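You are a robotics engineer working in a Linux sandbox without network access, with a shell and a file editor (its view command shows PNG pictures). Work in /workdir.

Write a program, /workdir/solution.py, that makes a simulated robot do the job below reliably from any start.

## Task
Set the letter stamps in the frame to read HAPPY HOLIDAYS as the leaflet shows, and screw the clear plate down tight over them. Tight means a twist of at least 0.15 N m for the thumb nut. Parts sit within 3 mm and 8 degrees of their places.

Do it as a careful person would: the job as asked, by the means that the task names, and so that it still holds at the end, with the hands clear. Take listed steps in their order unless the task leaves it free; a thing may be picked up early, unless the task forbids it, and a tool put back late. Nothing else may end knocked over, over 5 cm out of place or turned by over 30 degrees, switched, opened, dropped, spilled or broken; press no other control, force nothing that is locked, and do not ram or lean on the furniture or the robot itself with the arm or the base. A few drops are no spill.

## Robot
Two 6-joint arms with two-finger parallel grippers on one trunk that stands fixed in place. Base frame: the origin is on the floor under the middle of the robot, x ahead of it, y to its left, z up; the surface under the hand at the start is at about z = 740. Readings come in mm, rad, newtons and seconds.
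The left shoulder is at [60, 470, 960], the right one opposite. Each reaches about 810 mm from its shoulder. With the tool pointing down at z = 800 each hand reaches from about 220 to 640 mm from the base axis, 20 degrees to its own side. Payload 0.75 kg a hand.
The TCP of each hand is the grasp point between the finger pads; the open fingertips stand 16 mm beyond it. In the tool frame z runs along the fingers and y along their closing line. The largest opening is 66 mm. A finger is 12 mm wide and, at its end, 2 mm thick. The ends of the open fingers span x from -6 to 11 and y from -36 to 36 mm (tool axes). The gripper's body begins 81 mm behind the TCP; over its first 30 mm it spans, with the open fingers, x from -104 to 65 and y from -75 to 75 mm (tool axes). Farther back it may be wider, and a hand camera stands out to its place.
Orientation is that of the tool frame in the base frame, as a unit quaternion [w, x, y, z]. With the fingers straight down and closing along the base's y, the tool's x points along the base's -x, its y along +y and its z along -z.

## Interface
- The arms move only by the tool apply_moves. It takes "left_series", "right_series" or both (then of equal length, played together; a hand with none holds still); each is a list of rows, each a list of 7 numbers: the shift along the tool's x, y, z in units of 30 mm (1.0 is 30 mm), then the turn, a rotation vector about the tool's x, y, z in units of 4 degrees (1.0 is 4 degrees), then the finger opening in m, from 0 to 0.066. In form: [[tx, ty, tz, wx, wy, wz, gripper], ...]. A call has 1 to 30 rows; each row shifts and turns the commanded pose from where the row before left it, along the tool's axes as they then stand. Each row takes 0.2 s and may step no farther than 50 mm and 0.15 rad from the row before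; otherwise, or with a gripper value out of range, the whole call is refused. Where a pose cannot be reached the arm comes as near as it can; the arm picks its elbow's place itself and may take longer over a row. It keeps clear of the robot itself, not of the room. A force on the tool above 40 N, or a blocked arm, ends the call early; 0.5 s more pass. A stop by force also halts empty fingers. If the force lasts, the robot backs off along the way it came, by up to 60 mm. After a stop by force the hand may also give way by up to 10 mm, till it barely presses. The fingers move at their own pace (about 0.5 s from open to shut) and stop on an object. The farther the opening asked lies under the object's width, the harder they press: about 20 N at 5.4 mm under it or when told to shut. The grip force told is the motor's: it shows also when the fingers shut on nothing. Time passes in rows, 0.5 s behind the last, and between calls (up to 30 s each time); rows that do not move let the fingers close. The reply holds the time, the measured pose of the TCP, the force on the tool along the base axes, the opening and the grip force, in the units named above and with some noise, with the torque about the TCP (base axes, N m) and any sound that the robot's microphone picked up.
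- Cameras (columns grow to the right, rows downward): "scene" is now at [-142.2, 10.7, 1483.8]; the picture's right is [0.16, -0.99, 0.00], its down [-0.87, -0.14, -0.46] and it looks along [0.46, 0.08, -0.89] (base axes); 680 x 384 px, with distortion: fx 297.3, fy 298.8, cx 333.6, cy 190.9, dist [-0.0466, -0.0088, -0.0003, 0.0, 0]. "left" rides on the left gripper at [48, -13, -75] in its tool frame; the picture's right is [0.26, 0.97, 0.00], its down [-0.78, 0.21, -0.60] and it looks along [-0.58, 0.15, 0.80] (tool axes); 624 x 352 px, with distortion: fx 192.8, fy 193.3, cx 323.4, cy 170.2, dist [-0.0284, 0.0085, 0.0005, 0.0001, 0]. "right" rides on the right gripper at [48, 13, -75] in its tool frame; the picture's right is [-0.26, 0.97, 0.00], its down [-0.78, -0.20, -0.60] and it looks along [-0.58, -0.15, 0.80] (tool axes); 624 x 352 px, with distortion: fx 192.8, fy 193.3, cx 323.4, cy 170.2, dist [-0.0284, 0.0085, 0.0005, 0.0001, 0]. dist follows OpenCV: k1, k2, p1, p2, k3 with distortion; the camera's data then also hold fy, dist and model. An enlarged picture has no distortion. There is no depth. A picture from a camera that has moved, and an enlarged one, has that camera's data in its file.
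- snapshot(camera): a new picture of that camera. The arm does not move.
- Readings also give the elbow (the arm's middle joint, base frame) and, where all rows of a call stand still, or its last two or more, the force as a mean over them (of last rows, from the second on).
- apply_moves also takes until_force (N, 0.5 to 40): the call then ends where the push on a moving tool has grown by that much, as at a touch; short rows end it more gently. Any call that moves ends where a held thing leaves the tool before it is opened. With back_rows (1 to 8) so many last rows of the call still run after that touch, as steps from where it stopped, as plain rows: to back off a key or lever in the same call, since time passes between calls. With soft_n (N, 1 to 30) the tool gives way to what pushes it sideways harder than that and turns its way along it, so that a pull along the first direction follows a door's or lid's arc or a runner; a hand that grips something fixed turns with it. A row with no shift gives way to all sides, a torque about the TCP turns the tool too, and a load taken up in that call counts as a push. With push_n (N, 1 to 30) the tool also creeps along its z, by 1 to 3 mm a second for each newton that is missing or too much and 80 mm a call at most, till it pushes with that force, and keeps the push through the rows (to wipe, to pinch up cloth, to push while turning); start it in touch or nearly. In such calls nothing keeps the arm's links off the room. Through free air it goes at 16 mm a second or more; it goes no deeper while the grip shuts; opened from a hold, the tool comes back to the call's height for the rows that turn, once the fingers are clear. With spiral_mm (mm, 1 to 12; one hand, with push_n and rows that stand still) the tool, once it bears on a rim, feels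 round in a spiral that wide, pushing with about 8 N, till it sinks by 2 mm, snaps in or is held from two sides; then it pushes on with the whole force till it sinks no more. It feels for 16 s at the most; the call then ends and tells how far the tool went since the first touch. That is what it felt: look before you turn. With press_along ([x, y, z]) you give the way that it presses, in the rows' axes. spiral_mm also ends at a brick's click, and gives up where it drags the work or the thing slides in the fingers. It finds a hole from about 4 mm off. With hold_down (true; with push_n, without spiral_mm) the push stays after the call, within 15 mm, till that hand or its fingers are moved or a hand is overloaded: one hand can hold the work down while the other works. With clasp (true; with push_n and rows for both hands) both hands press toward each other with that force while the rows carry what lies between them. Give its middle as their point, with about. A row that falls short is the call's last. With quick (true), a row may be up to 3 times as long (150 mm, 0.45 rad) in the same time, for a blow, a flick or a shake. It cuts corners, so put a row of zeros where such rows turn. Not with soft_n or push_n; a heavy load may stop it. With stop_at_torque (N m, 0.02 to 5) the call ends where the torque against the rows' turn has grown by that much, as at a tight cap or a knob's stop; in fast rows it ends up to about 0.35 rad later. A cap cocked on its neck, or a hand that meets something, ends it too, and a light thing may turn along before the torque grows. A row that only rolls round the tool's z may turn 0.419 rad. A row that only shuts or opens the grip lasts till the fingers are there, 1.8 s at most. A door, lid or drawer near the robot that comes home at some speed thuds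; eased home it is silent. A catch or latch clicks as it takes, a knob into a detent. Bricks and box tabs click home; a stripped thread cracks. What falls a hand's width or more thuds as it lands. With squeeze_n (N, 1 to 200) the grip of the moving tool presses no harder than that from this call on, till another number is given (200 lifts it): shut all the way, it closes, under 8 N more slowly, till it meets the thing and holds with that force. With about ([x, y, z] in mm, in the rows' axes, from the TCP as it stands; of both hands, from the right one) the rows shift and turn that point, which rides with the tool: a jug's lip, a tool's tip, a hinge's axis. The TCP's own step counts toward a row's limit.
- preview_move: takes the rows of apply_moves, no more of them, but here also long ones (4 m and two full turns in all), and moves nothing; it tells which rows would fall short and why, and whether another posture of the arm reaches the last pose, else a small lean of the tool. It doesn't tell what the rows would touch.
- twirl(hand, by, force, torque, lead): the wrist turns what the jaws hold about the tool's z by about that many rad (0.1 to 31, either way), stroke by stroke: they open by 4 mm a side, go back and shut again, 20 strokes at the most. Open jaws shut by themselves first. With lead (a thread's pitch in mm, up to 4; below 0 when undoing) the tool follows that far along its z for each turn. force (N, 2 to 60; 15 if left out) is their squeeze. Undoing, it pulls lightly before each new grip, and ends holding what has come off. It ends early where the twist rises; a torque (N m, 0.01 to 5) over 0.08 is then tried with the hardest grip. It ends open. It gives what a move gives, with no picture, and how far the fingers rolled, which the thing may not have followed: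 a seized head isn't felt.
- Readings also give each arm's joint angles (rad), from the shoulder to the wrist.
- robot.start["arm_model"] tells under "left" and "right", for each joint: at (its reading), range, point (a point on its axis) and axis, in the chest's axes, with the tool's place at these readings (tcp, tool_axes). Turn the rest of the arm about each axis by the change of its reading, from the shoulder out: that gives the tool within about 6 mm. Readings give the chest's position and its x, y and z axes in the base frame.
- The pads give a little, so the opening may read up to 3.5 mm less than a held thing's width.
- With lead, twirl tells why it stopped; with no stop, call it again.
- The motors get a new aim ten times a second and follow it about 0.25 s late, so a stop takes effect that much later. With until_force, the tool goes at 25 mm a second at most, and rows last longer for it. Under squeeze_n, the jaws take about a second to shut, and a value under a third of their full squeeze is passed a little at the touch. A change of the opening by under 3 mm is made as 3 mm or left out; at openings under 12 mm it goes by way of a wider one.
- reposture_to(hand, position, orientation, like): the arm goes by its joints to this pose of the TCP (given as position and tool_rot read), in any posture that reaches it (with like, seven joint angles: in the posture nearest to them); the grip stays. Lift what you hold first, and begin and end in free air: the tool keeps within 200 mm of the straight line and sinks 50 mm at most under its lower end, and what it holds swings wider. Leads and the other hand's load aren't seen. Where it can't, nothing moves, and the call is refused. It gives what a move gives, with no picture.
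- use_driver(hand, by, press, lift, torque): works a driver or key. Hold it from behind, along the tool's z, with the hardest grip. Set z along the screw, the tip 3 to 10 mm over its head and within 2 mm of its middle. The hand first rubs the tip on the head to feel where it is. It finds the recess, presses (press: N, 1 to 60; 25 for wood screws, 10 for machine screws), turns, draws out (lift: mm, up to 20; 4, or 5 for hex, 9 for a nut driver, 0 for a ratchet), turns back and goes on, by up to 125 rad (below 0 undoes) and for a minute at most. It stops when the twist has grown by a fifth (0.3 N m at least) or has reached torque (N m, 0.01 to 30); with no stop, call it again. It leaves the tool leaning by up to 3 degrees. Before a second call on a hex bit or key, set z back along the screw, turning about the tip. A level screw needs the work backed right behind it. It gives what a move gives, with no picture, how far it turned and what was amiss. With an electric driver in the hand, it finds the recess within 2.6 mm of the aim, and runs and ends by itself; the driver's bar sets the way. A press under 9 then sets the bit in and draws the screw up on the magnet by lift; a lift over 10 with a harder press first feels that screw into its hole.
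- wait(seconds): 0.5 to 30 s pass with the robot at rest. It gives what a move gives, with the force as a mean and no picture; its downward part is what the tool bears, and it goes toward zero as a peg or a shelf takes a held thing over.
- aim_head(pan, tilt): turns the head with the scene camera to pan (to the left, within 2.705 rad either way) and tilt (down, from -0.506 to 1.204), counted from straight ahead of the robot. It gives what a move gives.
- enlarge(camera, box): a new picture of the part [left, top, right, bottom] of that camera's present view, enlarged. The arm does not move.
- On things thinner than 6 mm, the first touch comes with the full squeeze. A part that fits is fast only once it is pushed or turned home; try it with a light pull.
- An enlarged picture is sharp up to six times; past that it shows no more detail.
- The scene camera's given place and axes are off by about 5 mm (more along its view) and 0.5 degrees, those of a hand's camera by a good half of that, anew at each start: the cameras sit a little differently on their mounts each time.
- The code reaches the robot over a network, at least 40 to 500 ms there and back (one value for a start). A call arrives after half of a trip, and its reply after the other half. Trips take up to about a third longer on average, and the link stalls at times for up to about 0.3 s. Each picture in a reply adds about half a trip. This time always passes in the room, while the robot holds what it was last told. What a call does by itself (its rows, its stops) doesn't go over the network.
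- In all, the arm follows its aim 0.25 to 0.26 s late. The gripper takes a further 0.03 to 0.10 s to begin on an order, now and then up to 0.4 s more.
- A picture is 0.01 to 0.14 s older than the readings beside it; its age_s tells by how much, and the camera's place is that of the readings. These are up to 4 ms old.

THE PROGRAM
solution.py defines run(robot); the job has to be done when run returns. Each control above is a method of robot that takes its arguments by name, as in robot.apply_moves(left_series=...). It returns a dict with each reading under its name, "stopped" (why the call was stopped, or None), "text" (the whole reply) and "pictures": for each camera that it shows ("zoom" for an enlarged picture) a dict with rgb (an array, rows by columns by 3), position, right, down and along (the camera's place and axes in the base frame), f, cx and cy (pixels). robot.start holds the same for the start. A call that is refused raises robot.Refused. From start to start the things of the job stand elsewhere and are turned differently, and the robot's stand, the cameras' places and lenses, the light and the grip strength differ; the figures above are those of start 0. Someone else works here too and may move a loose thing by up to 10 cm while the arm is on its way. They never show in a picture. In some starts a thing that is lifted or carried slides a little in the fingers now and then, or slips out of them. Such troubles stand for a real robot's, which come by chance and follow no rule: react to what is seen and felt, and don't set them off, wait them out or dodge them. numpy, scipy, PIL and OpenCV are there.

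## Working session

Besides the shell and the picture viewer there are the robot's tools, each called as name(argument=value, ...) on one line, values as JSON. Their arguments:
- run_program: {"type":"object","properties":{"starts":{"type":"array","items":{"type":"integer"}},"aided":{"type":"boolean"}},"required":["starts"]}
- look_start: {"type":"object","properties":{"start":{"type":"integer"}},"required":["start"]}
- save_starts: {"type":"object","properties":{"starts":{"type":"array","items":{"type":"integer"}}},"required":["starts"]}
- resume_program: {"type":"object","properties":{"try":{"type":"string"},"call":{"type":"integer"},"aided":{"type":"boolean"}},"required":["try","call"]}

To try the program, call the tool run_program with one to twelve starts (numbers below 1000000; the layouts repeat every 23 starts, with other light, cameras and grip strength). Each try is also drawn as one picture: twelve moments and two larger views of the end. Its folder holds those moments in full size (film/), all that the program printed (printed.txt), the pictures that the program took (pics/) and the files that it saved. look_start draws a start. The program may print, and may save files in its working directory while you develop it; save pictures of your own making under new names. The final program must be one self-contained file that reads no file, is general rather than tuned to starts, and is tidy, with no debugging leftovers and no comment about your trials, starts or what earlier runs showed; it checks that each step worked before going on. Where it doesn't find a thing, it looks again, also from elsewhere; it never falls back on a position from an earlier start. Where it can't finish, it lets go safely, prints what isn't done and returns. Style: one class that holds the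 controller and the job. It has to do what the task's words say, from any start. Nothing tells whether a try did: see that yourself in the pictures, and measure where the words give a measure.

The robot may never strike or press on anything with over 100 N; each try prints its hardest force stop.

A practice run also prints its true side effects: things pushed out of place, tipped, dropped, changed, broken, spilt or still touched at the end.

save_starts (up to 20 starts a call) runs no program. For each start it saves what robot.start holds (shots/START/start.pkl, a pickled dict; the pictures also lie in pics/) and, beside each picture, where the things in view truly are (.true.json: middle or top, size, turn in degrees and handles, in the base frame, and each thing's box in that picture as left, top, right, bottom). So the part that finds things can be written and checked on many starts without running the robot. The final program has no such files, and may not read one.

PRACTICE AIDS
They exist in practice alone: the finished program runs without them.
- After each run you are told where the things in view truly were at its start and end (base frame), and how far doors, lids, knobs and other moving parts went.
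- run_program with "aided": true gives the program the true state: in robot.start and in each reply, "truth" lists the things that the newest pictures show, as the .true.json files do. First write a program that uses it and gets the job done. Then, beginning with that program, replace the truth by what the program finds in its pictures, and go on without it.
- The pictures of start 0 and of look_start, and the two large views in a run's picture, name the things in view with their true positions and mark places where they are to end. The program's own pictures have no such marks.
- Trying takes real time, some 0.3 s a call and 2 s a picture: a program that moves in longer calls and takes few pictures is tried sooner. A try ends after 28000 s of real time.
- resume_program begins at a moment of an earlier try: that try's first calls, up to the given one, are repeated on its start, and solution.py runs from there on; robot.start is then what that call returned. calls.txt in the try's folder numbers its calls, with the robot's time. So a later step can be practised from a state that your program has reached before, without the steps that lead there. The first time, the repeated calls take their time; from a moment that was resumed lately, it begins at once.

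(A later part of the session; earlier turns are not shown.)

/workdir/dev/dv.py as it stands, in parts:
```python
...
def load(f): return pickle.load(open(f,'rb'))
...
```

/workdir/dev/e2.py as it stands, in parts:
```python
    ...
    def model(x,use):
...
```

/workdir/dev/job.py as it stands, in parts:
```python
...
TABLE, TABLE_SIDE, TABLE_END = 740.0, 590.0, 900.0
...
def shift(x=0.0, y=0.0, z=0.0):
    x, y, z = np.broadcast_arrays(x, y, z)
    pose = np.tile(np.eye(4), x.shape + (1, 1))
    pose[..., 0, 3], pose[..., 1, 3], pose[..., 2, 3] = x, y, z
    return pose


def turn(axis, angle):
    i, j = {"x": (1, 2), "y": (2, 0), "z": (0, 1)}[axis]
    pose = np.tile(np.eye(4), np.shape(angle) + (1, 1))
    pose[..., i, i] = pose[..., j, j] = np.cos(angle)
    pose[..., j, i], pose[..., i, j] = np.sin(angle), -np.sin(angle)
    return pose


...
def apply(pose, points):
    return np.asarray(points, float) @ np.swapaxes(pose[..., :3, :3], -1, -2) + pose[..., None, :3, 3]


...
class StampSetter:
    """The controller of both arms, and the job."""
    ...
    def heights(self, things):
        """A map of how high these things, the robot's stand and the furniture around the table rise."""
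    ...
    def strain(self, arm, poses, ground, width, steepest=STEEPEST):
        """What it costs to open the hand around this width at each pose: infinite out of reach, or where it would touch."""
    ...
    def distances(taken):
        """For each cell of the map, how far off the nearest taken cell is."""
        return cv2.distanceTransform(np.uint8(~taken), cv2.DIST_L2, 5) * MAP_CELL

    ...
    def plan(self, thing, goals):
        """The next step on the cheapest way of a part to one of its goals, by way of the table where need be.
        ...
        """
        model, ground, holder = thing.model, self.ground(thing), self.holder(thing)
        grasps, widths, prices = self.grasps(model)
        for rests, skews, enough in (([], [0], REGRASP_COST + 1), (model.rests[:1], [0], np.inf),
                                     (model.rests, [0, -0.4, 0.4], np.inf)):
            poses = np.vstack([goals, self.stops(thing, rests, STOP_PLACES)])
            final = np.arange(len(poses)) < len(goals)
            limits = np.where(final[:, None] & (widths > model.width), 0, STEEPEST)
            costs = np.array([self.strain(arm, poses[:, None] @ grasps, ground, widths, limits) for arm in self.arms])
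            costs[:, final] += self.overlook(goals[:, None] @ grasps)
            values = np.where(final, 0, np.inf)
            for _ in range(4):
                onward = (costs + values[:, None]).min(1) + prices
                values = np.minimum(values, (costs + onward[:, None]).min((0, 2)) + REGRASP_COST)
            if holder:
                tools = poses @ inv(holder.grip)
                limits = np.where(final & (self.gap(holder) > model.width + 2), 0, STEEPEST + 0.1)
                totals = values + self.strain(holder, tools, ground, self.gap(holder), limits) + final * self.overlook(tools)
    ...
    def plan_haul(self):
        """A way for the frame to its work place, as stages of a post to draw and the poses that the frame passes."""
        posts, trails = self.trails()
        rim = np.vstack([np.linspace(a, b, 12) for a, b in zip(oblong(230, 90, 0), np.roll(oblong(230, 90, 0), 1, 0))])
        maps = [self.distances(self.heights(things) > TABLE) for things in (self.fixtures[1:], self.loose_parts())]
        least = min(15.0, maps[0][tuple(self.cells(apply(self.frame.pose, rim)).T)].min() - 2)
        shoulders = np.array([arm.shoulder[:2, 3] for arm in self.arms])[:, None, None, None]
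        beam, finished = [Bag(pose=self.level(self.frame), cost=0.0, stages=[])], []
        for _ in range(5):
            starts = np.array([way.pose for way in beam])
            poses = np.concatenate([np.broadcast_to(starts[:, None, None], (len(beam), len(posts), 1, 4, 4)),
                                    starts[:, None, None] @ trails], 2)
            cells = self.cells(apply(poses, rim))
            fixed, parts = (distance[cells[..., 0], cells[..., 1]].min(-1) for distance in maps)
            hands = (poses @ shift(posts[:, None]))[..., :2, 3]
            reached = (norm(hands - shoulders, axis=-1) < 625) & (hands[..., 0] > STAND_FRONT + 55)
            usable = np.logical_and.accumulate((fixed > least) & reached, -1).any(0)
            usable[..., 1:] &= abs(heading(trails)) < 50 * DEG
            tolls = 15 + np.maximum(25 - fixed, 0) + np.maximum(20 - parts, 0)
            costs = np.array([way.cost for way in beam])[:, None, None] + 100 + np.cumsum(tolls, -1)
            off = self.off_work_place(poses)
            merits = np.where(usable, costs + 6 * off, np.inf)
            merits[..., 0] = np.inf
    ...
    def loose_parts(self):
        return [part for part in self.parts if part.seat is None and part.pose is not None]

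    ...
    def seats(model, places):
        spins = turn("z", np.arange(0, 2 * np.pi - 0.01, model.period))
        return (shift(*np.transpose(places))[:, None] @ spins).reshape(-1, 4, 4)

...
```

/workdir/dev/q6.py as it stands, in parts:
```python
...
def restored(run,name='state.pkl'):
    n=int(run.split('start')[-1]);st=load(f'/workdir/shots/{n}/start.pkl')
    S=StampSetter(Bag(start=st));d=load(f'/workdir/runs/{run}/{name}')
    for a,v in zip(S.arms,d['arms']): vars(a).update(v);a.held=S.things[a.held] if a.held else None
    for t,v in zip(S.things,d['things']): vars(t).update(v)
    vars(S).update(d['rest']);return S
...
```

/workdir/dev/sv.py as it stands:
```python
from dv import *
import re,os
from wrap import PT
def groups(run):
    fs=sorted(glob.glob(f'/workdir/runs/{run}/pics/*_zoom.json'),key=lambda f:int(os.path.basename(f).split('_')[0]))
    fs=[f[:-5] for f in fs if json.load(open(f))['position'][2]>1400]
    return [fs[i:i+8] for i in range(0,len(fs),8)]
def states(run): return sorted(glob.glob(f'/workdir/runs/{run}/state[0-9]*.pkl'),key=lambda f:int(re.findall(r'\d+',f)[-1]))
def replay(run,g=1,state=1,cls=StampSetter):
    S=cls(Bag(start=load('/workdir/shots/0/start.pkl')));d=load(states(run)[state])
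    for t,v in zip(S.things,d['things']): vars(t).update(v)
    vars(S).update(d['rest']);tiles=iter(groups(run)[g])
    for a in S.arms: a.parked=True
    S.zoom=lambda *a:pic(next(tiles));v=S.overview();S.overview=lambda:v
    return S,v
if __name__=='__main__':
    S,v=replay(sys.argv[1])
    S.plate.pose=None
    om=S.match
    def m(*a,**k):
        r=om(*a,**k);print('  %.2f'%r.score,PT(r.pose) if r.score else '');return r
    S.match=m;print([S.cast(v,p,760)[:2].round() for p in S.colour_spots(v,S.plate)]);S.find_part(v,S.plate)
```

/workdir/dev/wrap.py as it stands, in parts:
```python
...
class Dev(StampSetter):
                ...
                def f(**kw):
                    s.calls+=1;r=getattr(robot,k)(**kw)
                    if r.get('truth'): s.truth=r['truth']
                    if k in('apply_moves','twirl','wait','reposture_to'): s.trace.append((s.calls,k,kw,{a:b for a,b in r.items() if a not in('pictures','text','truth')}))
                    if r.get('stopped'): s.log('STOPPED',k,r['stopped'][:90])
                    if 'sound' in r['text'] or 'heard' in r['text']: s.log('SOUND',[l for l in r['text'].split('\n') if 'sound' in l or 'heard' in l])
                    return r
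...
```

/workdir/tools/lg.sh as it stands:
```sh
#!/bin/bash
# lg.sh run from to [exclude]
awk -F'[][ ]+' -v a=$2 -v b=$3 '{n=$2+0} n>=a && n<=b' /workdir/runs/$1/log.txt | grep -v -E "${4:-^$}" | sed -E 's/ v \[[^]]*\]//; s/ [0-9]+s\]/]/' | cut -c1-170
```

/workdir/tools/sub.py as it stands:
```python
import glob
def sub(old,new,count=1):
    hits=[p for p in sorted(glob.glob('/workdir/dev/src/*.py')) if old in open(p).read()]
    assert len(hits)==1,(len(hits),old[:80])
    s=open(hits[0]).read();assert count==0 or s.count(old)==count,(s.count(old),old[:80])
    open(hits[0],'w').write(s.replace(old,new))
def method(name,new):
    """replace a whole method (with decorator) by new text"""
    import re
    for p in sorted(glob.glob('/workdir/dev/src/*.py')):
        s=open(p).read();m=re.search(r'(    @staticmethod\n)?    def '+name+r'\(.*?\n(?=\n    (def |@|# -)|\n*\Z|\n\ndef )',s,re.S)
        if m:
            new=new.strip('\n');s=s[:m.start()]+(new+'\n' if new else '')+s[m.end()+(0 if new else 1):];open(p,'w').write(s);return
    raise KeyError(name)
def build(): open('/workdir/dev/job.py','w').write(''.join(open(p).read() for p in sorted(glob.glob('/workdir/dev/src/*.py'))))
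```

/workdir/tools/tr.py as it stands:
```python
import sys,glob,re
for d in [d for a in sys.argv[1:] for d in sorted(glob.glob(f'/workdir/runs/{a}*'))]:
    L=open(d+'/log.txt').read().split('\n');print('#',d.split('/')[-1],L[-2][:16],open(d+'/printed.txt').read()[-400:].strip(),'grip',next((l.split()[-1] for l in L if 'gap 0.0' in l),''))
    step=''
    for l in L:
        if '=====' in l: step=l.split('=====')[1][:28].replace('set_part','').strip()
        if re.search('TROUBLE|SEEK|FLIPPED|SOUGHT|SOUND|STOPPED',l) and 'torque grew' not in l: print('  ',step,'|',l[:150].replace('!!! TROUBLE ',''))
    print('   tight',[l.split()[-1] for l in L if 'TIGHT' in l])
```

run_program(starts=[69,70,71,72,73,75,76,77,78,79,80,87], aided=false)

```text
start 69: the program ran to its end; ended at 1329 s after 724 calls; force stops 0; side effects: none; picture: runs/034_start69/film.png
truly, at the start (base frame, mm): stamp frame middle [495.0, -1.0, 764.0], turned 164.0 degrees; red letter stamp middle [661.0, 150.0, 755.0], turned 31.0 degrees; red letter stamp middle [600.0, 304.0, 764.0], turned -90.0 degrees; blue letter stamp middle [600.0, 256.0, 764.0], turned -90.0 degrees; green letter stamp middle [386.0, 215.0, 755.0], turned -171.0 degrees; green letter stamp middle [679.0, 273.0, 755.0], turned 100.0 degrees; yellow letter stamp middle [550.0, 304.0, 764.0], turned -90.0 degrees; purple letter stamp middle [550.0, 256.0, 764.0], turned -90.0 degrees; orange letter stamp middle [668.0, 379.0, 755.0], turned -149.0 degrees; pink letter stamp middle [432.0, 238.0, 755.0], turned -82.0 degrees; pink letter stamp middle [500.0, 304.0, 764.0], turned -90.0 degrees; teal letter stamp middle [500.0, 256.0, 764.0], turned -90.0 degrees; brown letter stamp middle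 [438.0, 325.0, 755.0], turned -163.0 degrees; brown letter stamp middle [271.0, -247.0, 755.0], turned 67.0 degrees; clear keeper plate middle [562.0, -254.0, 774.0], turned -89.0 degrees; thumb nut middle [374.0, -160.0, 747.0], turned 15.0 degrees
truly, at the end (base frame, mm): stamp frame middle [332.0, 56.0, 764.0], turned 99.0 degrees; red letter stamp middle [347.0, 91.0, 757.0], turned 99.0 degrees; red letter stamp middle [316.0, 32.0, 757.0], turned 100.0 degrees; blue letter stamp middle [351.0, 69.0, 757.0], turned 99.0 degrees; green letter stamp middle [364.0, -14.0, 757.0], turned 100.0 degrees; green letter stamp middle [319.0, 12.0, 757.0], turned 99.0 degrees; yellow letter stamp middle [354.0, 49.0, 757.0], turned -81.0 degrees; purple letter stamp middle [357.0, 28.0, 757.0], turned 99.0 degrees; orange letter stamp middle [360.0, 7.0, 757.0], turned 99.0 degrees; pink letter stamp middle [313.0, 53.0, 757.0], turned 99.0 degrees; pink letter stamp middle [309.0, 74.0, 757.0], turned 99.0 degrees; teal letter stamp middle [340.0, 132.0, 757.0], turned 99.0 degrees; brown letter stamp middle [306.0, 94.0, 757.0], turned 99.0 degrees; brown letter stamp middle [344.0, 111.0, 757.0], turned 99.0 degrees; clear keeper plate middle [331.0, 56.0, 786.0], turned -81.0 degrees; thumb nut middle [348.0, -43.0, 784.0], turned 137.0 degrees
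Done. Twist on the nuts: 0.24 N m, 0.23 N m

start 70: the program did not end by itself; ended at 485 s after 241 calls; force stops 0; side effects: none; picture: runs/034_start70/film.png
truly, at the start (base frame, mm): stamp frame middle [506.0, 11.0, 764.0], turned 132.0 degrees; red letter stamp middle [465.0, 165.0, 755.0], turned 127.0 degrees; red letter stamp middle [600.0, 304.0, 764.0], turned -90.0 degrees; blue letter stamp middle [600.0, 256.0, 764.0], turned -90.0 degrees; green letter stamp middle [444.0, 431.0, 755.0], turned 150.0 degrees; green letter stamp middle [596.0, 420.0, 755.0], turned 40.0 degrees; yellow letter stamp middle [550.0, 304.0, 764.0], turned -90.0 degrees; purple letter stamp middle [550.0, 256.0, 764.0], turned -90.0 degrees; orange letter stamp middle [380.0, 398.0, 755.0], turned 115.0 degrees; pink letter stamp middle [402.0, 289.0, 755.0], turned -180.0 degrees; pink letter stamp middle [500.0, 304.0, 764.0], turned -90.0 degrees; teal letter stamp middle [500.0, 256.0, 764.0], turned -90.0 degrees; brown letter stamp middle [676.0, 250.0, 755.0], turned -1.0 degrees; brown letter stamp middle [723.0, -216.0, 755.0], turned -98.0 degrees; clear keeper plate middle [586.0, -244.0, 774.0], turned -89.0 degrees; thumb nut middle [350.0, -114.0, 747.0], turned -137.0 degrees
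truly, at the end (base frame, mm): stamp frame middle [345.0, 56.0, 764.0], turned 95.0 degrees; red letter stamp middle [465.0, 165.0, 755.0], turned 127.0 degrees; red letter stamp middle [327.0, 34.0, 757.0], turned 95.0 degrees; blue letter stamp middle [600.0, 256.0, 764.0], turned -90.0 degrees; green letter stamp middle [444.0, 431.0, 755.0], turned 150.0 degrees; green letter stamp middle [329.0, 13.0, 757.0], turned 95.0 degrees; yellow letter stamp middle [550.0, 304.0, 764.0], turned -90.0 degrees; purple letter stamp middle [550.0, 256.0, 764.0], turned -90.0 degrees; orange letter stamp middle [380.0, 398.0, 755.0], turned 115.0 degrees; pink letter stamp middle [324.0, 75.0, 757.0], turned 95.0 degrees; pink letter stamp middle [326.0, 54.0, 757.0], turned 95.0 degrees; teal letter stamp middle [500.0, 256.0, 764.0], turned -90.0 degrees; brown letter stamp middle [322.0, 97.0, 757.0], turned 94.0 degrees; brown letter stamp middle [723.0, -216.0, 755.0], turned -98.0 degrees; clear keeper plate middle [586.0, -244.0, 774.0], turned -89.0 degrees; thumb nut middle [350.0, -114.0, 747.0], turned -137.0 degrees

start 71: the program ran to its end; ended at 1265 s after 688 calls; force stops 0; side effects: none; picture: runs/034_start71/film.png
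truly, at the start (base frame, mm): stamp frame middle [511.0, 9.0, 764.0], turned -135.0 degrees; red letter stamp middle [527.0, 151.0, 755.0], turned 10.0 degrees; red letter stamp middle [600.0, 304.0, 764.0], turned -90.0 degrees; blue letter stamp middle [600.0, 256.0, 764.0], turned -90.0 degrees; green letter stamp middle [676.0, 232.0, 755.0], turned -46.0 degrees; green letter stamp middle [391.0, 246.0, 755.0], turned -71.0 degrees; yellow letter stamp middle [550.0, 304.0, 764.0], turned -90.0 degrees; purple letter stamp middle [550.0, 256.0, 764.0], turned -90.0 degrees; orange letter stamp middle [658.0, 108.0, 755.0], turned -20.0 degrees; pink letter stamp middle [611.0, 150.0, 755.0], turned -73.0 degrees; pink letter stamp middle [500.0, 304.0, 764.0], turned -90.0 degrees; teal letter stamp middle [500.0, 256.0, 764.0], turned -90.0 degrees; brown letter stamp middle [462.0, 437.0, 755.0], turned -149.0 degrees; brown letter stamp middle [686.0, -255.0, 755.0], turned -153.0 degrees; clear keeper plate middle [580.0, -240.0, 774.0], turned -90.0 degrees; thumb nut middle [424.0, -336.0, 747.0], turned 172.0 degrees
truly, at the end (base frame, mm): stamp frame middle [340.0, 43.0, 764.0], turned -96.0 degrees; red letter stamp middle [317.0, 15.0, 757.0], turned -96.0 degrees; red letter stamp middle [362.0, 62.0, 757.0], turned -96.0 degrees; blue letter stamp middle [319.0, 35.0, 757.0], turned -96.0 degrees; green letter stamp middle [364.0, 83.0, 757.0], turned -96.0 degrees; green letter stamp middle [328.0, 119.0, 757.0], turned -96.0 degrees; yellow letter stamp middle [321.0, 56.0, 757.0], turned -96.0 degrees; purple letter stamp middle [323.0, 77.0, 757.0], turned -96.0 degrees; orange letter stamp middle [325.0, 98.0, 757.0], turned 84.0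 degrees; pink letter stamp middle [357.0, 21.0, 757.0], turned -96.0 degrees; pink letter stamp middle [359.0, 41.0, 757.0], turned -96.0 degrees; teal letter stamp middle [312.0, -27.0, 757.0], turned -96.0 degrees; brown letter stamp middle [355.0, 0.0, 757.0], turned -95.0 degrees; brown letter stamp middle [314.0, -6.0, 757.0], turned -96.0 degrees; clear keeper plate middle [340.0, 43.0, 786.0], turned -96.0 degrees; thumb nut middle [350.0, 143.0, 784.0], turned 139.0 degrees
Done. Twist on the nuts: 0.24 N m, 0.23 N m

start 72: the program ran to its end; ended at 1469 s after 700 calls; force stops 0; side effects: none; picture: runs/034_start72/film.png
truly, at the start (base frame, mm): stamp frame middle [494.0, 45.0, 764.0], turned 6.0 degrees; red letter stamp middle [449.0, 237.0, 755.0], turned 7.0 degrees; red letter stamp middle [600.0, 304.0, 764.0], turned -90.0 degrees; blue letter stamp middle [600.0, 256.0, 764.0], turned -90.0 degrees; green letter stamp middle [474.0, 131.0, 755.0], turned 46.0 degrees; green letter stamp middle [439.0, 303.0, 755.0], turned 57.0 degrees; yellow letter stamp middle [550.0, 304.0, 764.0], turned -90.0 degrees; purple letter stamp middle [550.0, 256.0, 764.0], turned -90.0 degrees; orange letter stamp middle [559.0, -45.0, 755.0], turned -104.0 degrees; pink letter stamp middle [344.0, 216.0, 755.0], turned -111.0 degrees; pink letter stamp middle [500.0, 304.0, 764.0], turned -90.0 degrees; teal letter stamp middle [500.0, 256.0, 764.0], turned -90.0 degrees; brown letter stamp middle [330.0, 129.0, 755.0], turned -99.0 degrees; brown letter stamp middle [681.0, -301.0, 755.0], turned -10.0 degrees; clear keeper plate middle [580.0, -240.0, 774.0], turned -90.0 degrees; thumb nut middle [427.0, -311.0, 747.0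], turned -12.0 degrees
truly, at the end (base frame, mm): stamp frame middle [332.0, 46.0, 764.0], turned 82.0 degrees; red letter stamp middle [356.0, 74.0, 757.0], turned 82.0 degrees; red letter stamp middle [309.0, 28.0, 757.0], turned 82.0 degrees; blue letter stamp middle [353.0, 53.0, 757.0], turned 83.0 degrees; green letter stamp middle [306.0, 7.0, 757.0], turned 82.0 degrees; green letter stamp middle [342.0, -30.0, 757.0], turned 82.0 degrees; yellow letter stamp middle [350.0, 33.0, 757.0], turned 83.0 degrees; purple letter stamp middle [347.0, 12.0, 757.0], turned 83.0 degrees; orange letter stamp middle [344.0, -9.0, 757.0], turned -97.0 degrees; pink letter stamp middle [314.0, 69.0, 757.0], turned 83.0 degrees; pink letter stamp middle [312.0, 48.0, 757.0], turned 82.0 degrees; teal letter stamp middle [361.0, 116.0, 757.0], turned 83.0 degrees; brown letter stamp middle [317.0, 90.0, 757.0], turned 83.0 degrees; brown letter stamp middle [358.0, 95.0, 757.0], turned 83.0 degrees; clear keeper plate middle [332.0, 47.0, 786.0], turned -98.0 degrees; thumb nut middle [319.0, -54.0, 784.0], turned 151.0 degrees
Done. Twist on the nuts: 0.24 N m, 0.28 N m

start 73: the program ran to its end; ended at 1534 s after 749 calls; force stops 0; side effects: none; picture: runs/034_start73/film.png
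truly, at the start (base frame, mm): stamp frame middle [537.0, 25.0, 764.0], turned -86.0 degrees; red letter stamp middle [380.0, 118.0, 755.0], turned -76.0 degrees; red letter stamp middle [600.0, 304.0, 764.0], turned -90.0 degrees; blue letter stamp middle [600.0, 256.0, 764.0], turned -90.0 degrees; green letter stamp middle [554.0, 423.0, 755.0], turned -62.0 degrees; green letter stamp middle [642.0, 430.0, 755.0], turned -7.0 degrees; yellow letter stamp middle [550.0, 304.0, 764.0], turned -90.0 degrees; purple letter stamp middle [550.0, 256.0, 764.0], turned -90.0 degrees; orange letter stamp middle [430.0, 79.0, 755.0], turned 99.0 degrees; pink letter stamp middle [350.0, 209.0, 755.0], turned 157.0 degrees; pink letter stamp middle [500.0, 304.0, 764.0], turned -90.0 degrees; teal letter stamp middle [500.0, 256.0, 764.0], turned -90.0 degrees; brown letter stamp middle [616.0, -71.0, 755.0], turned 86.0 degrees; brown letter stamp middle [453.0, 10.0, 755.0], turned 108.0 degrees; clear keeper plate middle [580.0, -240.0, 774.0], turned -90.0 degrees; thumb nut middle [400.0, -351.0, 747.0], turned 77.0 degrees
truly, at the end (base frame, mm): stamp frame middle [334.0, 32.0, 764.0], turned -85.0 degrees; red letter stamp middle [317.0, -1.0, 757.0], turned -85.0 degrees; red letter stamp middle [352.0, 55.0, 757.0], turned -85.0 degrees; blue letter stamp middle [315.0, 20.0, 757.0], turned -85.0 degrees; green letter stamp middle [308.0, 104.0, 757.0], turned -85.0 degrees; yellow letter stamp middle [313.0, 41.0, 757.0], turned -85.0 degrees; purple letter stamp middle [311.0, 62.0, 757.0], turned -85.0 degrees; orange letter stamp middle [309.0, 83.0, 757.0], turned 95.0 degrees; pink letter stamp middle [355.0, 13.0, 757.0], turned -85.0 degrees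; pink letter stamp middle [354.0, 34.0, 757.0], turned -85.0 degrees; teal letter stamp middle [320.0, -43.0, 757.0], turned -85.0 degrees; brown letter stamp middle [319.0, -22.0, 757.0], turned -85.0 degrees; brown letter stamp middle [358.0, -8.0, 757.0], turned -85.0 degrees; clear keeper plate middle [333.0, 31.0, 786.0], turned 95.0 degrees; thumb nut middle [325.0, 132.0, 784.0], turned -121.0 degrees; thumb nut middle [342.0, -68.0, 784.0], turned -2.0 degrees
Done. Twist on the nuts: 0.26 N m, 0.24 N m

start 75: the program ran to its end; ended at 1325 s after 694 calls; force stops 0; side effects: none; picture: runs/034_start75/film.png
truly, at the start (base frame, mm): stamp frame middle [498.0, 35.0, 764.0], turned 170.0 degrees; red letter stamp middle [594.0, 450.0, 755.0], turned 32.0 degrees; red letter stamp middle [600.0, 304.0, 764.0], turned -90.0 degrees; blue letter stamp middle [600.0, 256.0, 764.0], turned -90.0 degrees; green letter stamp middle [417.0, 322.0, 755.0], turned 75.0 degrees; green letter stamp middle [394.0, 152.0, 755.0], turned 56.0 degrees; yellow letter stamp middle [550.0, 304.0, 764.0], turned -90.0 degrees; purple letter stamp middle [550.0, 256.0, 764.0], turned -90.0 degrees; orange letter stamp middle [540.0, 432.0, 755.0], turned 66.0 degrees; pink letter stamp middle [733.0, 333.0, 755.0], turned 120.0 degrees; pink letter stamp middle [500.0, 304.0, 764.0], turned -90.0 degrees; teal letter stamp middle [500.0, 256.0, 764.0], turned -90.0 degrees; brown letter stamp middle [767.0, 406.0, 755.0], turned 51.0 degrees; brown letter stamp middle [493.0, -57.0, 755.0], turned 156.0 degrees; clear keeper plate middle [607.0, -233.0, 774.0], turned -97.0 degrees; thumb nut middle [387.0, -319.0, 747.0], turned -100.0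 degrees
truly, at the end (base frame, mm): stamp frame middle [340.0, 59.0, 764.0], turned 89.0 degrees; red letter stamp middle [361.0, 90.0, 757.0], turned 90.0 degrees; red letter stamp middle [320.0, 38.0, 757.0], turned 88.0 degrees; blue letter stamp middle [360.0, 69.0, 757.0], turned 89.0 degrees; green letter stamp middle [358.0, -15.0, 757.0], turned 89.0 degrees; green letter stamp middle [319.0, 17.0, 757.0], turned 89.0 degrees; yellow letter stamp middle [360.0, 48.0, 757.0], turned 89.0 degrees; purple letter stamp middle [359.0, 27.0, 757.0], turned 89.0 degrees; orange letter stamp middle [358.0, 6.0, 757.0], turned -92.0 degrees; pink letter stamp middle [321.0, 80.0, 757.0], turned 89.0 degrees; pink letter stamp middle [320.0, 59.0, 757.0], turned 89.0 degrees; teal letter stamp middle [362.0, 132.0, 757.0], turned 89.0 degrees; brown letter stamp middle [361.0, 111.0, 757.0], turned 89.0 degrees; brown letter stamp middle [321.0, 101.0, 757.0], turned 89.0 degrees; clear keeper plate middle [339.0, 59.0, 786.0], turned -91.0 degrees; thumb nut middle [338.0, -41.0, 784.0], turned -143.0 degrees
Done. Twist on the nuts: 0.23 N m, 0.23 N m

start 76: the program ran to its end; ended at 1507 s after 701 calls; force stops 0; side effects: none; picture: runs/034_start76/film.png
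truly, at the start (base frame, mm): stamp frame middle [539.0, 75.0, 764.0], turned -90.0 degrees; red letter stamp middle [423.0, 269.0, 755.0], turned -24.0 degrees; red letter stamp middle [600.0, 354.0, 764.0], turned -90.0 degrees; blue letter stamp middle [600.0, 306.0, 764.0], turned -90.0 degrees; green letter stamp middle [409.0, 510.0, 755.0], turned 21.0 degrees; green letter stamp middle [388.0, 369.0, 755.0], turned -39.0 degrees; yellow letter stamp middle [550.0, 354.0, 764.0], turned -90.0 degrees; purple letter stamp middle [550.0, 306.0, 764.0], turned -90.0 degrees; orange letter stamp middle [412.0, -29.0, 755.0], turned -47.0 degrees; pink letter stamp middle [617.0, 73.0, 755.0], turned -135.0 degrees; pink letter stamp middle [500.0, 354.0, 764.0], turned -90.0 degrees; teal letter stamp middle [500.0, 306.0, 764.0], turned -90.0 degrees; brown letter stamp middle [497.0, 468.0, 755.0], turned -93.0 degrees; brown letter stamp middle [382.0, -297.0, 755.0], turned -104.0 degrees; clear keeper plate middle [563.0, -192.0, 774.0], turned -98.0 degrees; thumb nut middle [391.0, -178.0, 747.0], turned -162.0 degrees
truly, at the end (base frame, mm): stamp frame middle [342.0, 41.0, 764.0], turned -92.0 degrees; red letter stamp middle [321.0, 10.0, 757.0], turned -92.0 degrees; red letter stamp middle [363.0, 61.0, 757.0], turned -92.0 degrees; blue letter stamp middle [322.0, 31.0, 757.0], turned -92.0 degrees; green letter stamp middle [363.0, 82.0, 757.0], turned -92.0 degrees; green letter stamp middle [325.0, 115.0, 757.0], turned -92.0 degrees; yellow letter stamp middle [322.0, 52.0, 757.0], turned -92.0 degrees; purple letter stamp middle [323.0, 74.0, 757.0], turned -92.0 degrees; orange letter stamp middle [324.0, 94.0, 757.0], turned -92.0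 degrees; pink letter stamp middle [362.0, 40.0, 757.0], turned -93.0 degrees; teal letter stamp middle [319.0, -31.0, 757.0], turned -92.0 degrees; brown letter stamp middle [360.0, -1.0, 757.0], turned -92.0 degrees; brown letter stamp middle [320.0, -11.0, 757.0], turned -92.0 degrees; clear keeper plate middle [342.0, 41.0, 786.0], turned -92.0 degrees; thumb nut middle [346.0, 141.0, 784.0], turned 154.0 degrees; thumb nut middle [338.0, -58.0, 784.0], turned -131.0 degrees
Done. Twist on the nuts: 0.24 N m, 0.23 N m

start 77: the program ran to its end; ended at 1322 s after 763 calls; force stops 0; side effects: none; picture: runs/034_start77/film.png
truly, at the start (base frame, mm): stamp frame middle [545.0, 15.0, 764.0], turned -1.0 degrees; red letter stamp middle [412.0, 94.0, 755.0], turned 165.0 degrees; red letter stamp middle [600.0, 304.0, 764.0], turned -90.0 degrees; blue letter stamp middle [600.0, 256.0, 764.0], turned -90.0 degrees; green letter stamp middle [313.0, 215.0, 755.0], turned -94.0 degrees; green letter stamp middle [392.0, 416.0, 755.0], turned -171.0 degrees; yellow letter stamp middle [550.0, 304.0, 764.0], turned -90.0 degrees; purple letter stamp middle [550.0, 256.0, 764.0], turned -90.0 degrees; orange letter stamp middle [518.0, 131.0, 755.0], turned 144.0 degrees; pink letter stamp middle [640.0, 314.0, 755.0], turned 119.0 degrees; pink letter stamp middle [500.0, 304.0, 764.0], turned -90.0 degrees; teal letter stamp middle [500.0, 256.0, 764.0], turned -90.0 degrees; brown letter stamp middle [662.0, 150.0, 755.0], turned 139.0 degrees; brown letter stamp middle [423.0, -277.0, 755.0], turned 25.0 degrees; clear keeper plate middle [591.0, -263.0, 774.0], turned -94.0 degrees; thumb nut middle [394.0, -164.0, 747.0],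 turned 100.0 degrees
truly, at the end (base frame, mm): stamp frame middle [340.0, 51.0, 764.0], turned -89.0 degrees; red letter stamp middle [320.0, 19.0, 757.0], turned -88.0 degrees; red letter stamp middle [360.0, 72.0, 757.0], turned -89.0 degrees; blue letter stamp middle [320.0, 40.0, 757.0], turned -89.0 degrees; green letter stamp middle [319.0, 124.0, 757.0], turned -89.0 degrees; yellow letter stamp middle [320.0, 61.0, 757.0], turned 91.0 degrees; purple letter stamp middle [319.0, 82.0, 757.0], turned -89.0 degrees; orange letter stamp middle [319.0, 103.0, 757.0], turned -89.0 degrees; pink letter stamp middle [360.0, 30.0, 757.0], turned -89.0 degrees; pink letter stamp middle [360.0, 51.0, 757.0], turned -89.0 degrees; teal letter stamp middle [321.0, -23.0, 757.0], turned -89.0 degrees; brown letter stamp middle [320.0, -2.0, 757.0], turned -89.0 degrees; brown letter stamp middle [360.0, 9.0, 757.0], turned -90.0 degrees; clear keeper plate middle [340.0, 51.0, 786.0], turned -89.0 degrees; thumb nut middle [338.0, 151.0, 784.0], turned -37.0 degrees; thumb nut middle [341.0, -49.0, 784.0], turned 26.0 degrees
Done. Twist on the nuts: 0.22 N m, 0.26 N m

start 78: the program ran to its end; ended at 1209 s after 653 calls; force stops 0; side effects: none; picture: runs/034_start78/film.png
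truly, at the start (base frame, mm): stamp frame middle [494.0, 119.0, 764.0], turned -109.0 degrees; red letter stamp middle [460.0, 565.0, 755.0], turned -85.0 degrees; red letter stamp middle [600.0, 404.0, 764.0], turned -90.0 degrees; blue letter stamp middle [600.0, 356.0, 764.0], turned -90.0 degrees; green letter stamp middle [617.0, 127.0, 755.0], turned -71.0 degrees; green letter stamp middle [358.0, 519.0, 755.0], turned 20.0 degrees; yellow letter stamp middle [550.0, 404.0, 764.0], turned -90.0 degrees; purple letter stamp middle [550.0, 356.0, 764.0], turned -90.0 degrees; orange letter stamp middle [685.0, 390.0, 755.0], turned -12.0 degrees; pink letter stamp middle [382.0, 367.0, 755.0], turned -173.0 degrees; pink letter stamp middle [500.0, 404.0, 764.0], turned -90.0 degrees; teal letter stamp middle [500.0, 356.0, 764.0], turned -90.0 degrees; brown letter stamp middle [606.0, 230.0, 755.0], turned 24.0 degrees; brown letter stamp middle [583.0, -321.0, 755.0], turned 64.0 degrees; clear keeper plate middle [576.0, -137.0, 774.0], turned -88.0 degrees; thumb nut middle [670.0, -157.0, 747.0], turned -163.0 degrees
truly, at the end (base frame, mm): stamp frame middle [331.0, 58.0, 764.0], turned -100.0 degrees; red letter stamp middle [306.0, 31.0, 757.0], turned -100.0 degrees; red letter stamp middle [354.0, 76.0, 757.0], turned -100.0 degrees; blue letter stamp middle [310.0, 51.0, 757.0], turned -100.0 degrees; green letter stamp middle [324.0, 134.0, 757.0], turned -100.0 degrees; green letter stamp middle [358.0, 96.0, 757.0], turned -100.0 degrees; yellow letter stamp middle [313.0, 72.0, 757.0], turned -100.0 degrees; purple letter stamp middle [317.0, 93.0, 757.0], turned -99.0 degrees; orange letter stamp middle [321.0, 113.0, 757.0], turned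 80.0 degrees; pink letter stamp middle [347.0, 34.0, 757.0], turned -100.0 degrees; pink letter stamp middle [351.0, 55.0, 757.0], turned -100.0 degrees; teal letter stamp middle [299.0, -10.0, 757.0], turned -100.0 degrees; brown letter stamp middle [302.0, 10.0, 757.0], turned -100.0 degrees; brown letter stamp middle [344.0, 14.0, 757.0], turned -100.0 degrees; clear keeper plate middle [331.0, 58.0, 786.0], turned -99.0 degrees; thumb nut middle [314.0, -40.0, 784.0], turned 43.0 degrees
Done. Twist on the nuts: 0.23 N m, 0.24 N m

start 79: the program ran to its end; ended at 1654 s after 803 calls; force stops 0; side effects: none; picture: runs/034_start79/film.png
truly, at the start (base frame, mm): stamp frame middle [520.0, 22.0, 764.0], turned -93.0 degrees; red letter stamp middle [359.0, 164.0, 755.0], turned -128.0 degrees; red letter stamp middle [600.0, 304.0, 764.0], turned -90.0 degrees; blue letter stamp middle [600.0, 256.0, 764.0], turned -90.0 degrees; green letter stamp middle [623.0, 114.0, 755.0], turned -3.0 degrees; green letter stamp middle [504.0, 426.0, 755.0], turned 126.0 degrees; yellow letter stamp middle [550.0, 304.0, 764.0], turned -90.0 degrees; purple letter stamp middle [550.0, 256.0, 764.0], turned -90.0 degrees; orange letter stamp middle [664.0, 179.0, 755.0], turned -15.0 degrees; pink letter stamp middle [684.0, 345.0, 755.0], turned -104.0 degrees; pink letter stamp middle [500.0, 304.0, 764.0], turned -90.0 degrees; teal letter stamp middle [500.0, 256.0, 764.0], turned -90.0 degrees; brown letter stamp middle [401.0, 314.0, 755.0], turned -4.0 degrees; brown letter stamp middle [431.0, 111.0, 755.0], turned -5.0 degrees; clear keeper plate middle [593.0, -253.0, 774.0], turned -92.0 degrees; thumb nut middle [422.0, -215.0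, 747.0], turned 153.0 degrees
truly, at the end (base frame, mm): stamp frame middle [336.0, 42.0, 764.0], turned -87.0 degrees; red letter stamp middle [318.0, 10.0, 757.0], turned -87.0 degrees; red letter stamp middle [355.0, 64.0, 757.0], turned -87.0 degrees; blue letter stamp middle [317.0, 31.0, 757.0], turned -87.0 degrees; green letter stamp middle [312.0, 114.0, 757.0], turned -87.0 degrees; green letter stamp middle [354.0, 85.0, 757.0], turned -87.0 degrees; yellow letter stamp middle [315.0, 51.0, 757.0], turned 93.0 degrees; purple letter stamp middle [314.0, 72.0, 757.0], turned -87.0 degrees; orange letter stamp middle [313.0, 93.0, 757.0], turned 93.0 degrees; pink letter stamp middle [357.0, 22.0, 757.0], turned -87.0 degrees; pink letter stamp middle [356.0, 43.0, 757.0], turned -87.0 degrees; teal letter stamp middle [320.0, -32.0, 757.0], turned -88.0 degrees; brown letter stamp middle [319.0, -11.0, 757.0], turned -88.0 degrees; brown letter stamp middle [358.0, 1.0, 757.0], turned -87.0 degrees; clear keeper plate middle [336.0, 41.0, 786.0], turned 93.0 degrees; thumb nut middle [331.0, 142.0, 784.0], turned -122.0 degrees
Done. Twist on the nuts: 0.23 N m, 0.30 N m

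start 80: the program ran to its end; ended at 1400 s after 699 calls; force stops 0; side effects: none; picture: runs/034_start80/film.png
truly, at the start (base frame, mm): stamp frame middle [523.0, -2.0, 764.0], turned -34.0 degrees; red letter stamp middle [540.0, 438.0, 755.0], turned 83.0 degrees; red letter stamp middle [600.0, 304.0, 764.0], turned -90.0 degrees; blue letter stamp middle [600.0, 256.0, 764.0], turned -90.0 degrees; green letter stamp middle [390.0, 355.0, 755.0], turned -144.0 degrees; green letter stamp middle [425.0, 432.0, 755.0], turned 20.0 degrees; yellow letter stamp middle [550.0, 304.0, 764.0], turned -90.0 degrees; purple letter stamp middle [550.0, 256.0, 764.0], turned -90.0 degrees; orange letter stamp middle [486.0, 145.0, 755.0], turned -176.0 degrees; pink letter stamp middle [612.0, 141.0, 755.0], turned 102.0 degrees; pink letter stamp middle [500.0, 304.0, 764.0], turned -90.0 degrees; teal letter stamp middle [500.0, 256.0, 764.0], turned -90.0 degrees; brown letter stamp middle [408.0, 196.0, 755.0], turned 29.0 degrees; brown letter stamp middle [521.0, -139.0, 763.0], turned 79.0 degrees; clear keeper plate middle [563.0, -246.0, 774.0], turned -99.0 degrees; thumb nut middle [618.0, -286.0, 749.0], turned 88.0 degrees
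truly, at the end (base frame, mm): stamp frame middle [333.0, 54.0, 764.0], turned -89.0 degrees; red letter stamp middle [314.0, 23.0, 757.0], turned -89.0 degrees; red letter stamp middle [352.0, 76.0, 757.0], turned -89.0 degrees; blue letter stamp middle [313.0, 44.0, 757.0], turned -89.0 degrees; green letter stamp middle [312.0, 127.0, 757.0], turned -89.0 degrees; green letter stamp middle [353.0, 97.0, 757.0], turned -89.0 degrees; yellow letter stamp middle [313.0, 64.0, 757.0], turned 91.0 degrees; purple letter stamp middle [313.0, 85.0, 757.0], turned -89.0 degrees; orange letter stamp middle [312.0, 106.0, 757.0], turned -89.0 degrees; pink letter stamp middle [353.0, 34.0, 757.0], turned -89.0 degrees; pink letter stamp middle [353.0, 55.0, 757.0], turned -89.0 degrees; teal letter stamp middle [314.0, -19.0, 757.0], turned -89.0 degrees; brown letter stamp middle [314.0, 2.0, 757.0], turned -89.0 degrees; brown letter stamp middle [353.0, 13.0, 757.0], turned -89.0 degrees; clear keeper plate middle [332.0, 54.0, 786.0], turned -89.0 degrees; thumb nut middle [335.0, -46.0, 784.0], turned -126.0 degrees
Done. Twist on the nuts: 0.24 N m, 0.26 N m

start 87: the program ran to its end; ended at 1528 s after 781 calls; force stops 0; side effects: none; picture: runs/034_start87/film.png
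truly, at the start (base frame, mm): stamp frame middle [553.0, 37.0, 764.0], turned -170.0 degrees; red letter stamp middle [574.0, 447.0, 755.0], turned -104.0 degrees; red letter stamp middle [600.0, 304.0, 764.0], turned -90.0 degrees; blue letter stamp middle [600.0, 256.0, 764.0], turned -90.0 degrees; green letter stamp middle [427.0, -125.0, 755.0], turned -151.0 degrees; green letter stamp middle [652.0, 130.0, 755.0], turned -50.0 degrees; yellow letter stamp middle [550.0, 304.0, 764.0], turned -90.0 degrees; purple letter stamp middle [550.0, 256.0, 764.0], turned -90.0 degrees; orange letter stamp middle [712.0, 350.0, 755.0], turned -131.0 degrees; pink letter stamp middle [533.0, 147.0, 755.0], turned -29.0 degrees; pink letter stamp middle [500.0, 304.0, 764.0], turned -90.0 degrees; teal letter stamp middle [500.0, 256.0, 764.0], turned -90.0 degrees; brown letter stamp middle [665.0, 290.0, 755.0], turned -134.0 degrees; brown letter stamp middle [393.0, -352.0, 755.0], turned -16.0 degrees; clear keeper plate middle [588.0, -277.0, 774.0], turned -95.0 degrees; thumb nut middle [370.0, -72.0, 747.0], turned -65.0 degrees
truly, at the end (base frame, mm): stamp frame middle [333.0, 33.0, 764.0], turned -95.0 degrees; red letter stamp middle [310.0, 3.0, 757.0], turned -95.0 degrees; red letter stamp middle [355.0, 52.0, 757.0], turned -95.0 degrees; blue letter stamp middle [312.0, 24.0, 757.0], turned -95.0 degrees; green letter stamp middle [320.0, 108.0, 757.0], turned -95.0 degrees; yellow letter stamp middle [315.0, 45.0, 757.0], turned -96.0 degrees; purple letter stamp middle [316.0, 66.0, 757.0], turned -95.0 degrees; orange letter stamp middle [318.0, 87.0, 757.0], turned -95.0 degrees; pink letter stamp middle [351.0, 10.0, 757.0], turned -95.0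 degrees; pink letter stamp middle [353.0, 31.0, 757.0], turned -95.0 degrees; teal letter stamp middle [307.0, -38.0, 757.0], turned -96.0 degrees; brown letter stamp middle [308.0, -18.0, 757.0], turned -95.0 degrees; clear keeper plate middle [334.0, 33.0, 786.0], turned 84.0 degrees; thumb nut middle [324.0, -67.0, 784.0], turned 19.0 degrees; thumb nut middle [343.0, 132.0, 784.0], turned 170.0 degrees
Done. Twist on the nuts: 0.26 N m, 0.23 N m
```

```bash
cd /workdir; cat runs/034_start70/printed.txt | tail -20; tail -12 runs/034_start70/log.txt | cut -c1-200; tail -4 runs/034_start70/calls.txt; ls -la --time-style=full-iso runs/034_start70/log.txt runs/034_start69/log.txt; python3 tools/tr.py 034 | cut -c1-200
```

```text
[230 454s]   m65 frame 0.84 [346.1, 56.6, 757.1] y94.6 t0.1 d [1.0, 0.4, -0.4] 1.5
[232 457s]   settle 2 [0.3, 0.4, -0.8] -> [-0.4, -0.0, 1.4] 0.33
[233 458s]   sink 2.5 miss [0.0, 0.3, -0.7] F [0.5, -0.5, -0.5]
[234 460s]   sink 2.5 miss [-0.7, 0.1, 1.0] F [1.8, -2.2, 3.3]
[235 462s]   gap 28 27.9 0.0
[237 464s]   m66 frame 0.81 [346.3, 56.9, 757.2] y94.6 t0.1 d [0.2, 0.2, -0.3] 0.1
[237 464s]   m67 stamp Y 0.93 [322.7, 97.2, 764.4] y94.2 t0.3 d [0.7, -0.9, 0.8] 0.5 v [0.0, -6.7, -7.5, -6.5]
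[237 464s]  SEAT stamp Y True [42.1, 20.3, 7.2] y-0.4 t0.2
[237 464s] ===== set_part stamp H (-73.5, -20.0, 7)
[237 464s]  plan stamp H left lean 50 depth 0.5 w18  [0.2, -0.48, 1.27, -0.57, 1.49, 2.63] 3.6s
[237 464s]  plan stamp H left lean 50 depth 0.5 w18  [0.2, -0.48, 1.27, -0.57, 1.49, 2.63] 4.5s
[241 484s]   m68 stamp H 0.63 [444.6, 431.2, 747.4] y149.7 t176.0 d [-0.5, -0.7, 0.4] 4.3
238 477.2 s apply_moves
239 483.4 s apply_moves
240 484.3 s reposture_to
241 484.5 s enlarge
-rw-r--r-- 1 agent agent 54390 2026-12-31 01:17:02.217971790 +0000 runs/034_start69/log.txt
-rw-r--r-- 1 agent agent 15831 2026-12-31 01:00:25.271388522 +0000 runs/034_start70/log.txt
# 034_start69 [721 1318s]  SEA Done. Twist on the nuts: 0.24 N m, 0.23 N m grip 22.0
   stamp H (-42.0, 20 | [125 253s] it is not where it was
   tight ['0.24', '0.23']
# 034_start70 [241 484s]   m68  grip 29.8
   stamp Y (42.0, 20. | [224 447s] it does not go down
   tight []
# 034_start71 [685 1253s]  SEA Done. Twist on the nuts: 0.24 N m, 0.23 N m grip 28.3
   stamp H (-42.0, 20 | [127 251s] it is not where it was
   stamp S (73.5, -20 | [442 782s] it does not go down
   tight ['0.24', '0.23']
# 034_start72 [697 1457s]  SEA Done. Twist on the nuts: 0.24 N m, 0.28 N m grip 33.6
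   stamp P (0.0, 20.0 | [197 428s] it does not go down
   stamp O (-52.5, -2 | [302 624s] it does not go down
   screw_on (100.0, 0, 32) | [603 1246s] it does not go down
   tight ['0.24', '0.28']
# 034_start73 [746 1521s]  SEA Done. Twist on the nuts: 0.26 N m, 0.24 N m grip 32.8
   screw_on (100.0, 0, 32) | [648 1325s] it does not go down
   screw_on (100.0, 0, 32) | [656 1337s] it does not go down
   tight ['0.26', '0.24']
# 034_start75 [691 1314s]  SEA Done. Twist on the nuts: 0.23 N m, 0.23 N m grip 21.8
   tight ['0.23', '0.23']
# 034_start76 [698 1494s]  SEA Done. Twist on the nuts: 0.24 N m, 0.23 N m grip 27.9
   tight ['0.24', '0.23']
# 034_start77 [760 1310s]  SEA Done. Twist on the nuts: 0.22 N m, 0.26 N m grip 21.2
   screw_on (-100.0, 0, 32) | [540 882s] it is not where it was
   tight ['0.22', '0.26']
# 034_start78 [650 1196s]  SEA Done. Twist on the nuts: 0.23 N m, 0.24 N m grip 32.7
   stamp O (-52.5, -2 | [281 512s] it does not go down
   tight ['0.23', '0.24']
# 034_start79 [800 1641s]  SEA Done. Twist on the nuts: 0.23 N m, 0.30 N m grip 27.0
   prepare | [48 112s] the left hand's camera does not see the frame
   haul_frame 12 | [132 305s] it is not where it was
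   stamp P (21.0, 20. | [310 666s] it does not go down
   tight ['0.23', '0.30']
# 034_start80 [696 1388s]  SEA Done. Twist on the nuts: 0.24 N m, 0.26 N m grip 26.8
   stamp D (10.5, -20 | [363 723s] STOPPED apply_moves stopped in row 5 (left hand): the held thing left the tool; the commanded pose is now the 
   stamp D (10.5, -20 | [364 726s] it slipped out of the fingers
   tight ['0.24', '0.26']
# 034_start87 [778 1516s]  SEA Done. Twist on the nuts: 0.26 N m, 0.23 N m grip 31.7
   stamp P (21.0, 20. | [230 449s] it is not where it was
   tight ['0.26', '0.23']
```

```bash
cd /workdir/dev && (dmesg 2>/dev/null | tail -3; cat /sys/fs/cgroup/memory.max /sys/fs/cgroup/memory.events /sys/fs/cgroup/memory.peak 2>/dev/null); cat > mem1.py <<'EOF'
from sv import *
import tracemalloc,resource
def rest(run,name):
    S=StampSetter(Bag(start=load('/workdir/shots/0/start.pkl')));d=load(f'/workdir/runs/{run}/{name}')
    for a,v in zip(S.arms,d['arms']): vars(a).update(v);a.held=S.things[a.held] if a.held else None
    for t,v in zip(S.things,d['things']): vars(t).update(v)
    vars(S).update(d['rest']);return S
def meas(name,f):
    tracemalloc.start();t=time.time();r=f();print(name,'peak %.0f MB'%(tracemalloc.get_traced_memory()[1]/1e6),'%.1fs'%(time.time()-t),'rss',resource.getrusage(0).ru_maxrss//1000);tracemalloc.stop();return r
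if __name__=='__main__':
    S=rest('034_start70','state237.pkl');print(resource.getrusage(0).ru_maxrss//1000)
    p=[t for t in S.stamps if t.model.name=='stamp H' and t.seat is None][0]
    g=S.frame.pose@S.seats(p.model,p.model.places[1:])
    st=meas('plan H',lambda:S.plan(p,g));print(st.cost)
    n=S.nuts[0];meas('plan nut',lambda:S.plan(n,S.frame.pose@S.seats(n.model,n.model.places[:1])))
    n.pose=shift(*n.pose[:3,3])@turn('x',np.pi);st=meas('plan nut upside',lambda:S.plan(n,S.frame.pose@S.seats(n.model,n.model.places[:1])));print(st.cost)
    S=rest('034_start70',os.path.basename(states('034_start70')[1]));meas('haul',S.plan_haul)
    S,v=meas('overview',lambda:replay('034_start70'))
    for t in S.things: t.pose=None
    meas('survey',S.survey)
EOF
python3 mem1.py
```

```text
104
plan H peak 630 MB 3.4s rss 754
25.155909510711744
plan nut peak 44 MB 0.1s rss 754
plan nut upside peak 536 MB 3.2s rss 754
21.39712461474791
haul peak 217 MB 0.7s rss 754
overview peak 74 MB 0.8s rss 754
survey peak 49 MB 18.2s rss 754
```

```bash
cd /workdir && cat > /tmp/e5.py <<'EOF'
import sys; sys.path.insert(0,'/workdir/tools')
from sub import *
sub('''            costs = np.array([self.strain(arm, poses[:, None] @ grasps, ground, widths, limits) for arm in self.arms])
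''','''            batches = np.array_split(np.arange(len(poses)), len(poses) // 16 + 1)
            costs = np.array([np.vstack([self.strain(arm, poses[batch, None] @ grasps, ground, widths, limits[batch])
                                         for batch in batches]) for arm in self.arms])
''')
sub('''        maps = [self.distances(self.heights(things) > TABLE) for things in (self.fixtures[1:], self.loose_parts())]
        least = min(15.0, maps[0][tuple(self.cells(apply(self.frame.pose, rim)).T)].min() - 2)
''','''        maps = np.dstack([self.distances(self.heights(things) > TABLE) for things in (self.fixtures[1:], self.loose_parts())])

        def clearances(poses):
            cells = self.cells(apply(poses, rim))
            return maps[cells[..., 0], cells[..., 1]].min(-2)

        least = min(15.0, clearances(self.frame.pose)[0] - 2)
''')
sub('''            cells = self.cells(apply(poses, rim))
            fixed, parts = (distance[cells[..., 0], cells[..., 1]].min(-1) for distance in maps)
''','''            fixed, parts = np.moveaxis(np.array([clearances(ways) for ways in poses]), -1, 0)
''')
build()
EOF
python3 /tmp/e5.py; cd dev; python3 mem1.py; cd ..; tools/lg.sh 034_start79 0 60 "settle" | head -40
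```

```text
103
plan H peak 60 MB 3.1s rss 179
25.155909510711744
plan nut peak 44 MB 0.2s rss 179
plan nut upside peak 72 MB 3.3s rss 198
21.39712461474791
haul peak 49 MB 1.1s rss 198
overview peak 74 MB 0.9s rss 198
survey peak 49 MB 18.1s rss 198
[0] ===== prepare
[9]   m1 fingers 0.74 [334.7, 227.4, 1000.5] y179.8 t179.7 d [-3.8, -2.8, -1.6] 0.2
[15]   m2 fingers 0.73 [341.1, -233.1, 997.8] y179.8 t179.6 d [2.4, -2.3, -3.9] 0.2
[29]   m3 frame 0.43 [527.1, 30.3, 750.9] y-96.5 t2.1 d [-0.6, 12.9, -6.6] 3.4
[32]   m4 frame 0.37 [523.4, -6.4, 766.2] y-100.6 t5.0 d [-4.4, -23.8, 8.7] 8.6
[35]   m5 frame 0.76 [535.1, 36.2, 754.1] y-96.2 t7.1 d [7.3, 18.8, -3.4] 7.6
[38]   m6 frame 0.19 [487.0, 10.8, 737.7] y-99.1 t0.6 d [-40.8, -6.6, -19.8] 5.4
[41]   m7 frame 0.71 [531.4, 26.1, 758.3] y-97.3 t7.5 d [3.7, 8.8, 0.8] 8.3
[45]   m8 rack 0.70 [556.1, 295.5, 763.1] y85.6 t6.7 d [-2.3, 20.9, -1.9] 7.8
[48]   m9 rack 0.29 [530.2, 257.7, 748.0] y80.9 t2.3 d [-28.2, -17.0, -17.0] 9.0
[48] !!! TROUBLE the left hand's camera does not see the frame
[55]   m10 fingers 0.77 [339.2, 231.0, 997.7] y179.7 t179.7 d [-0.0, 0.0, 0.0] 0.1
```

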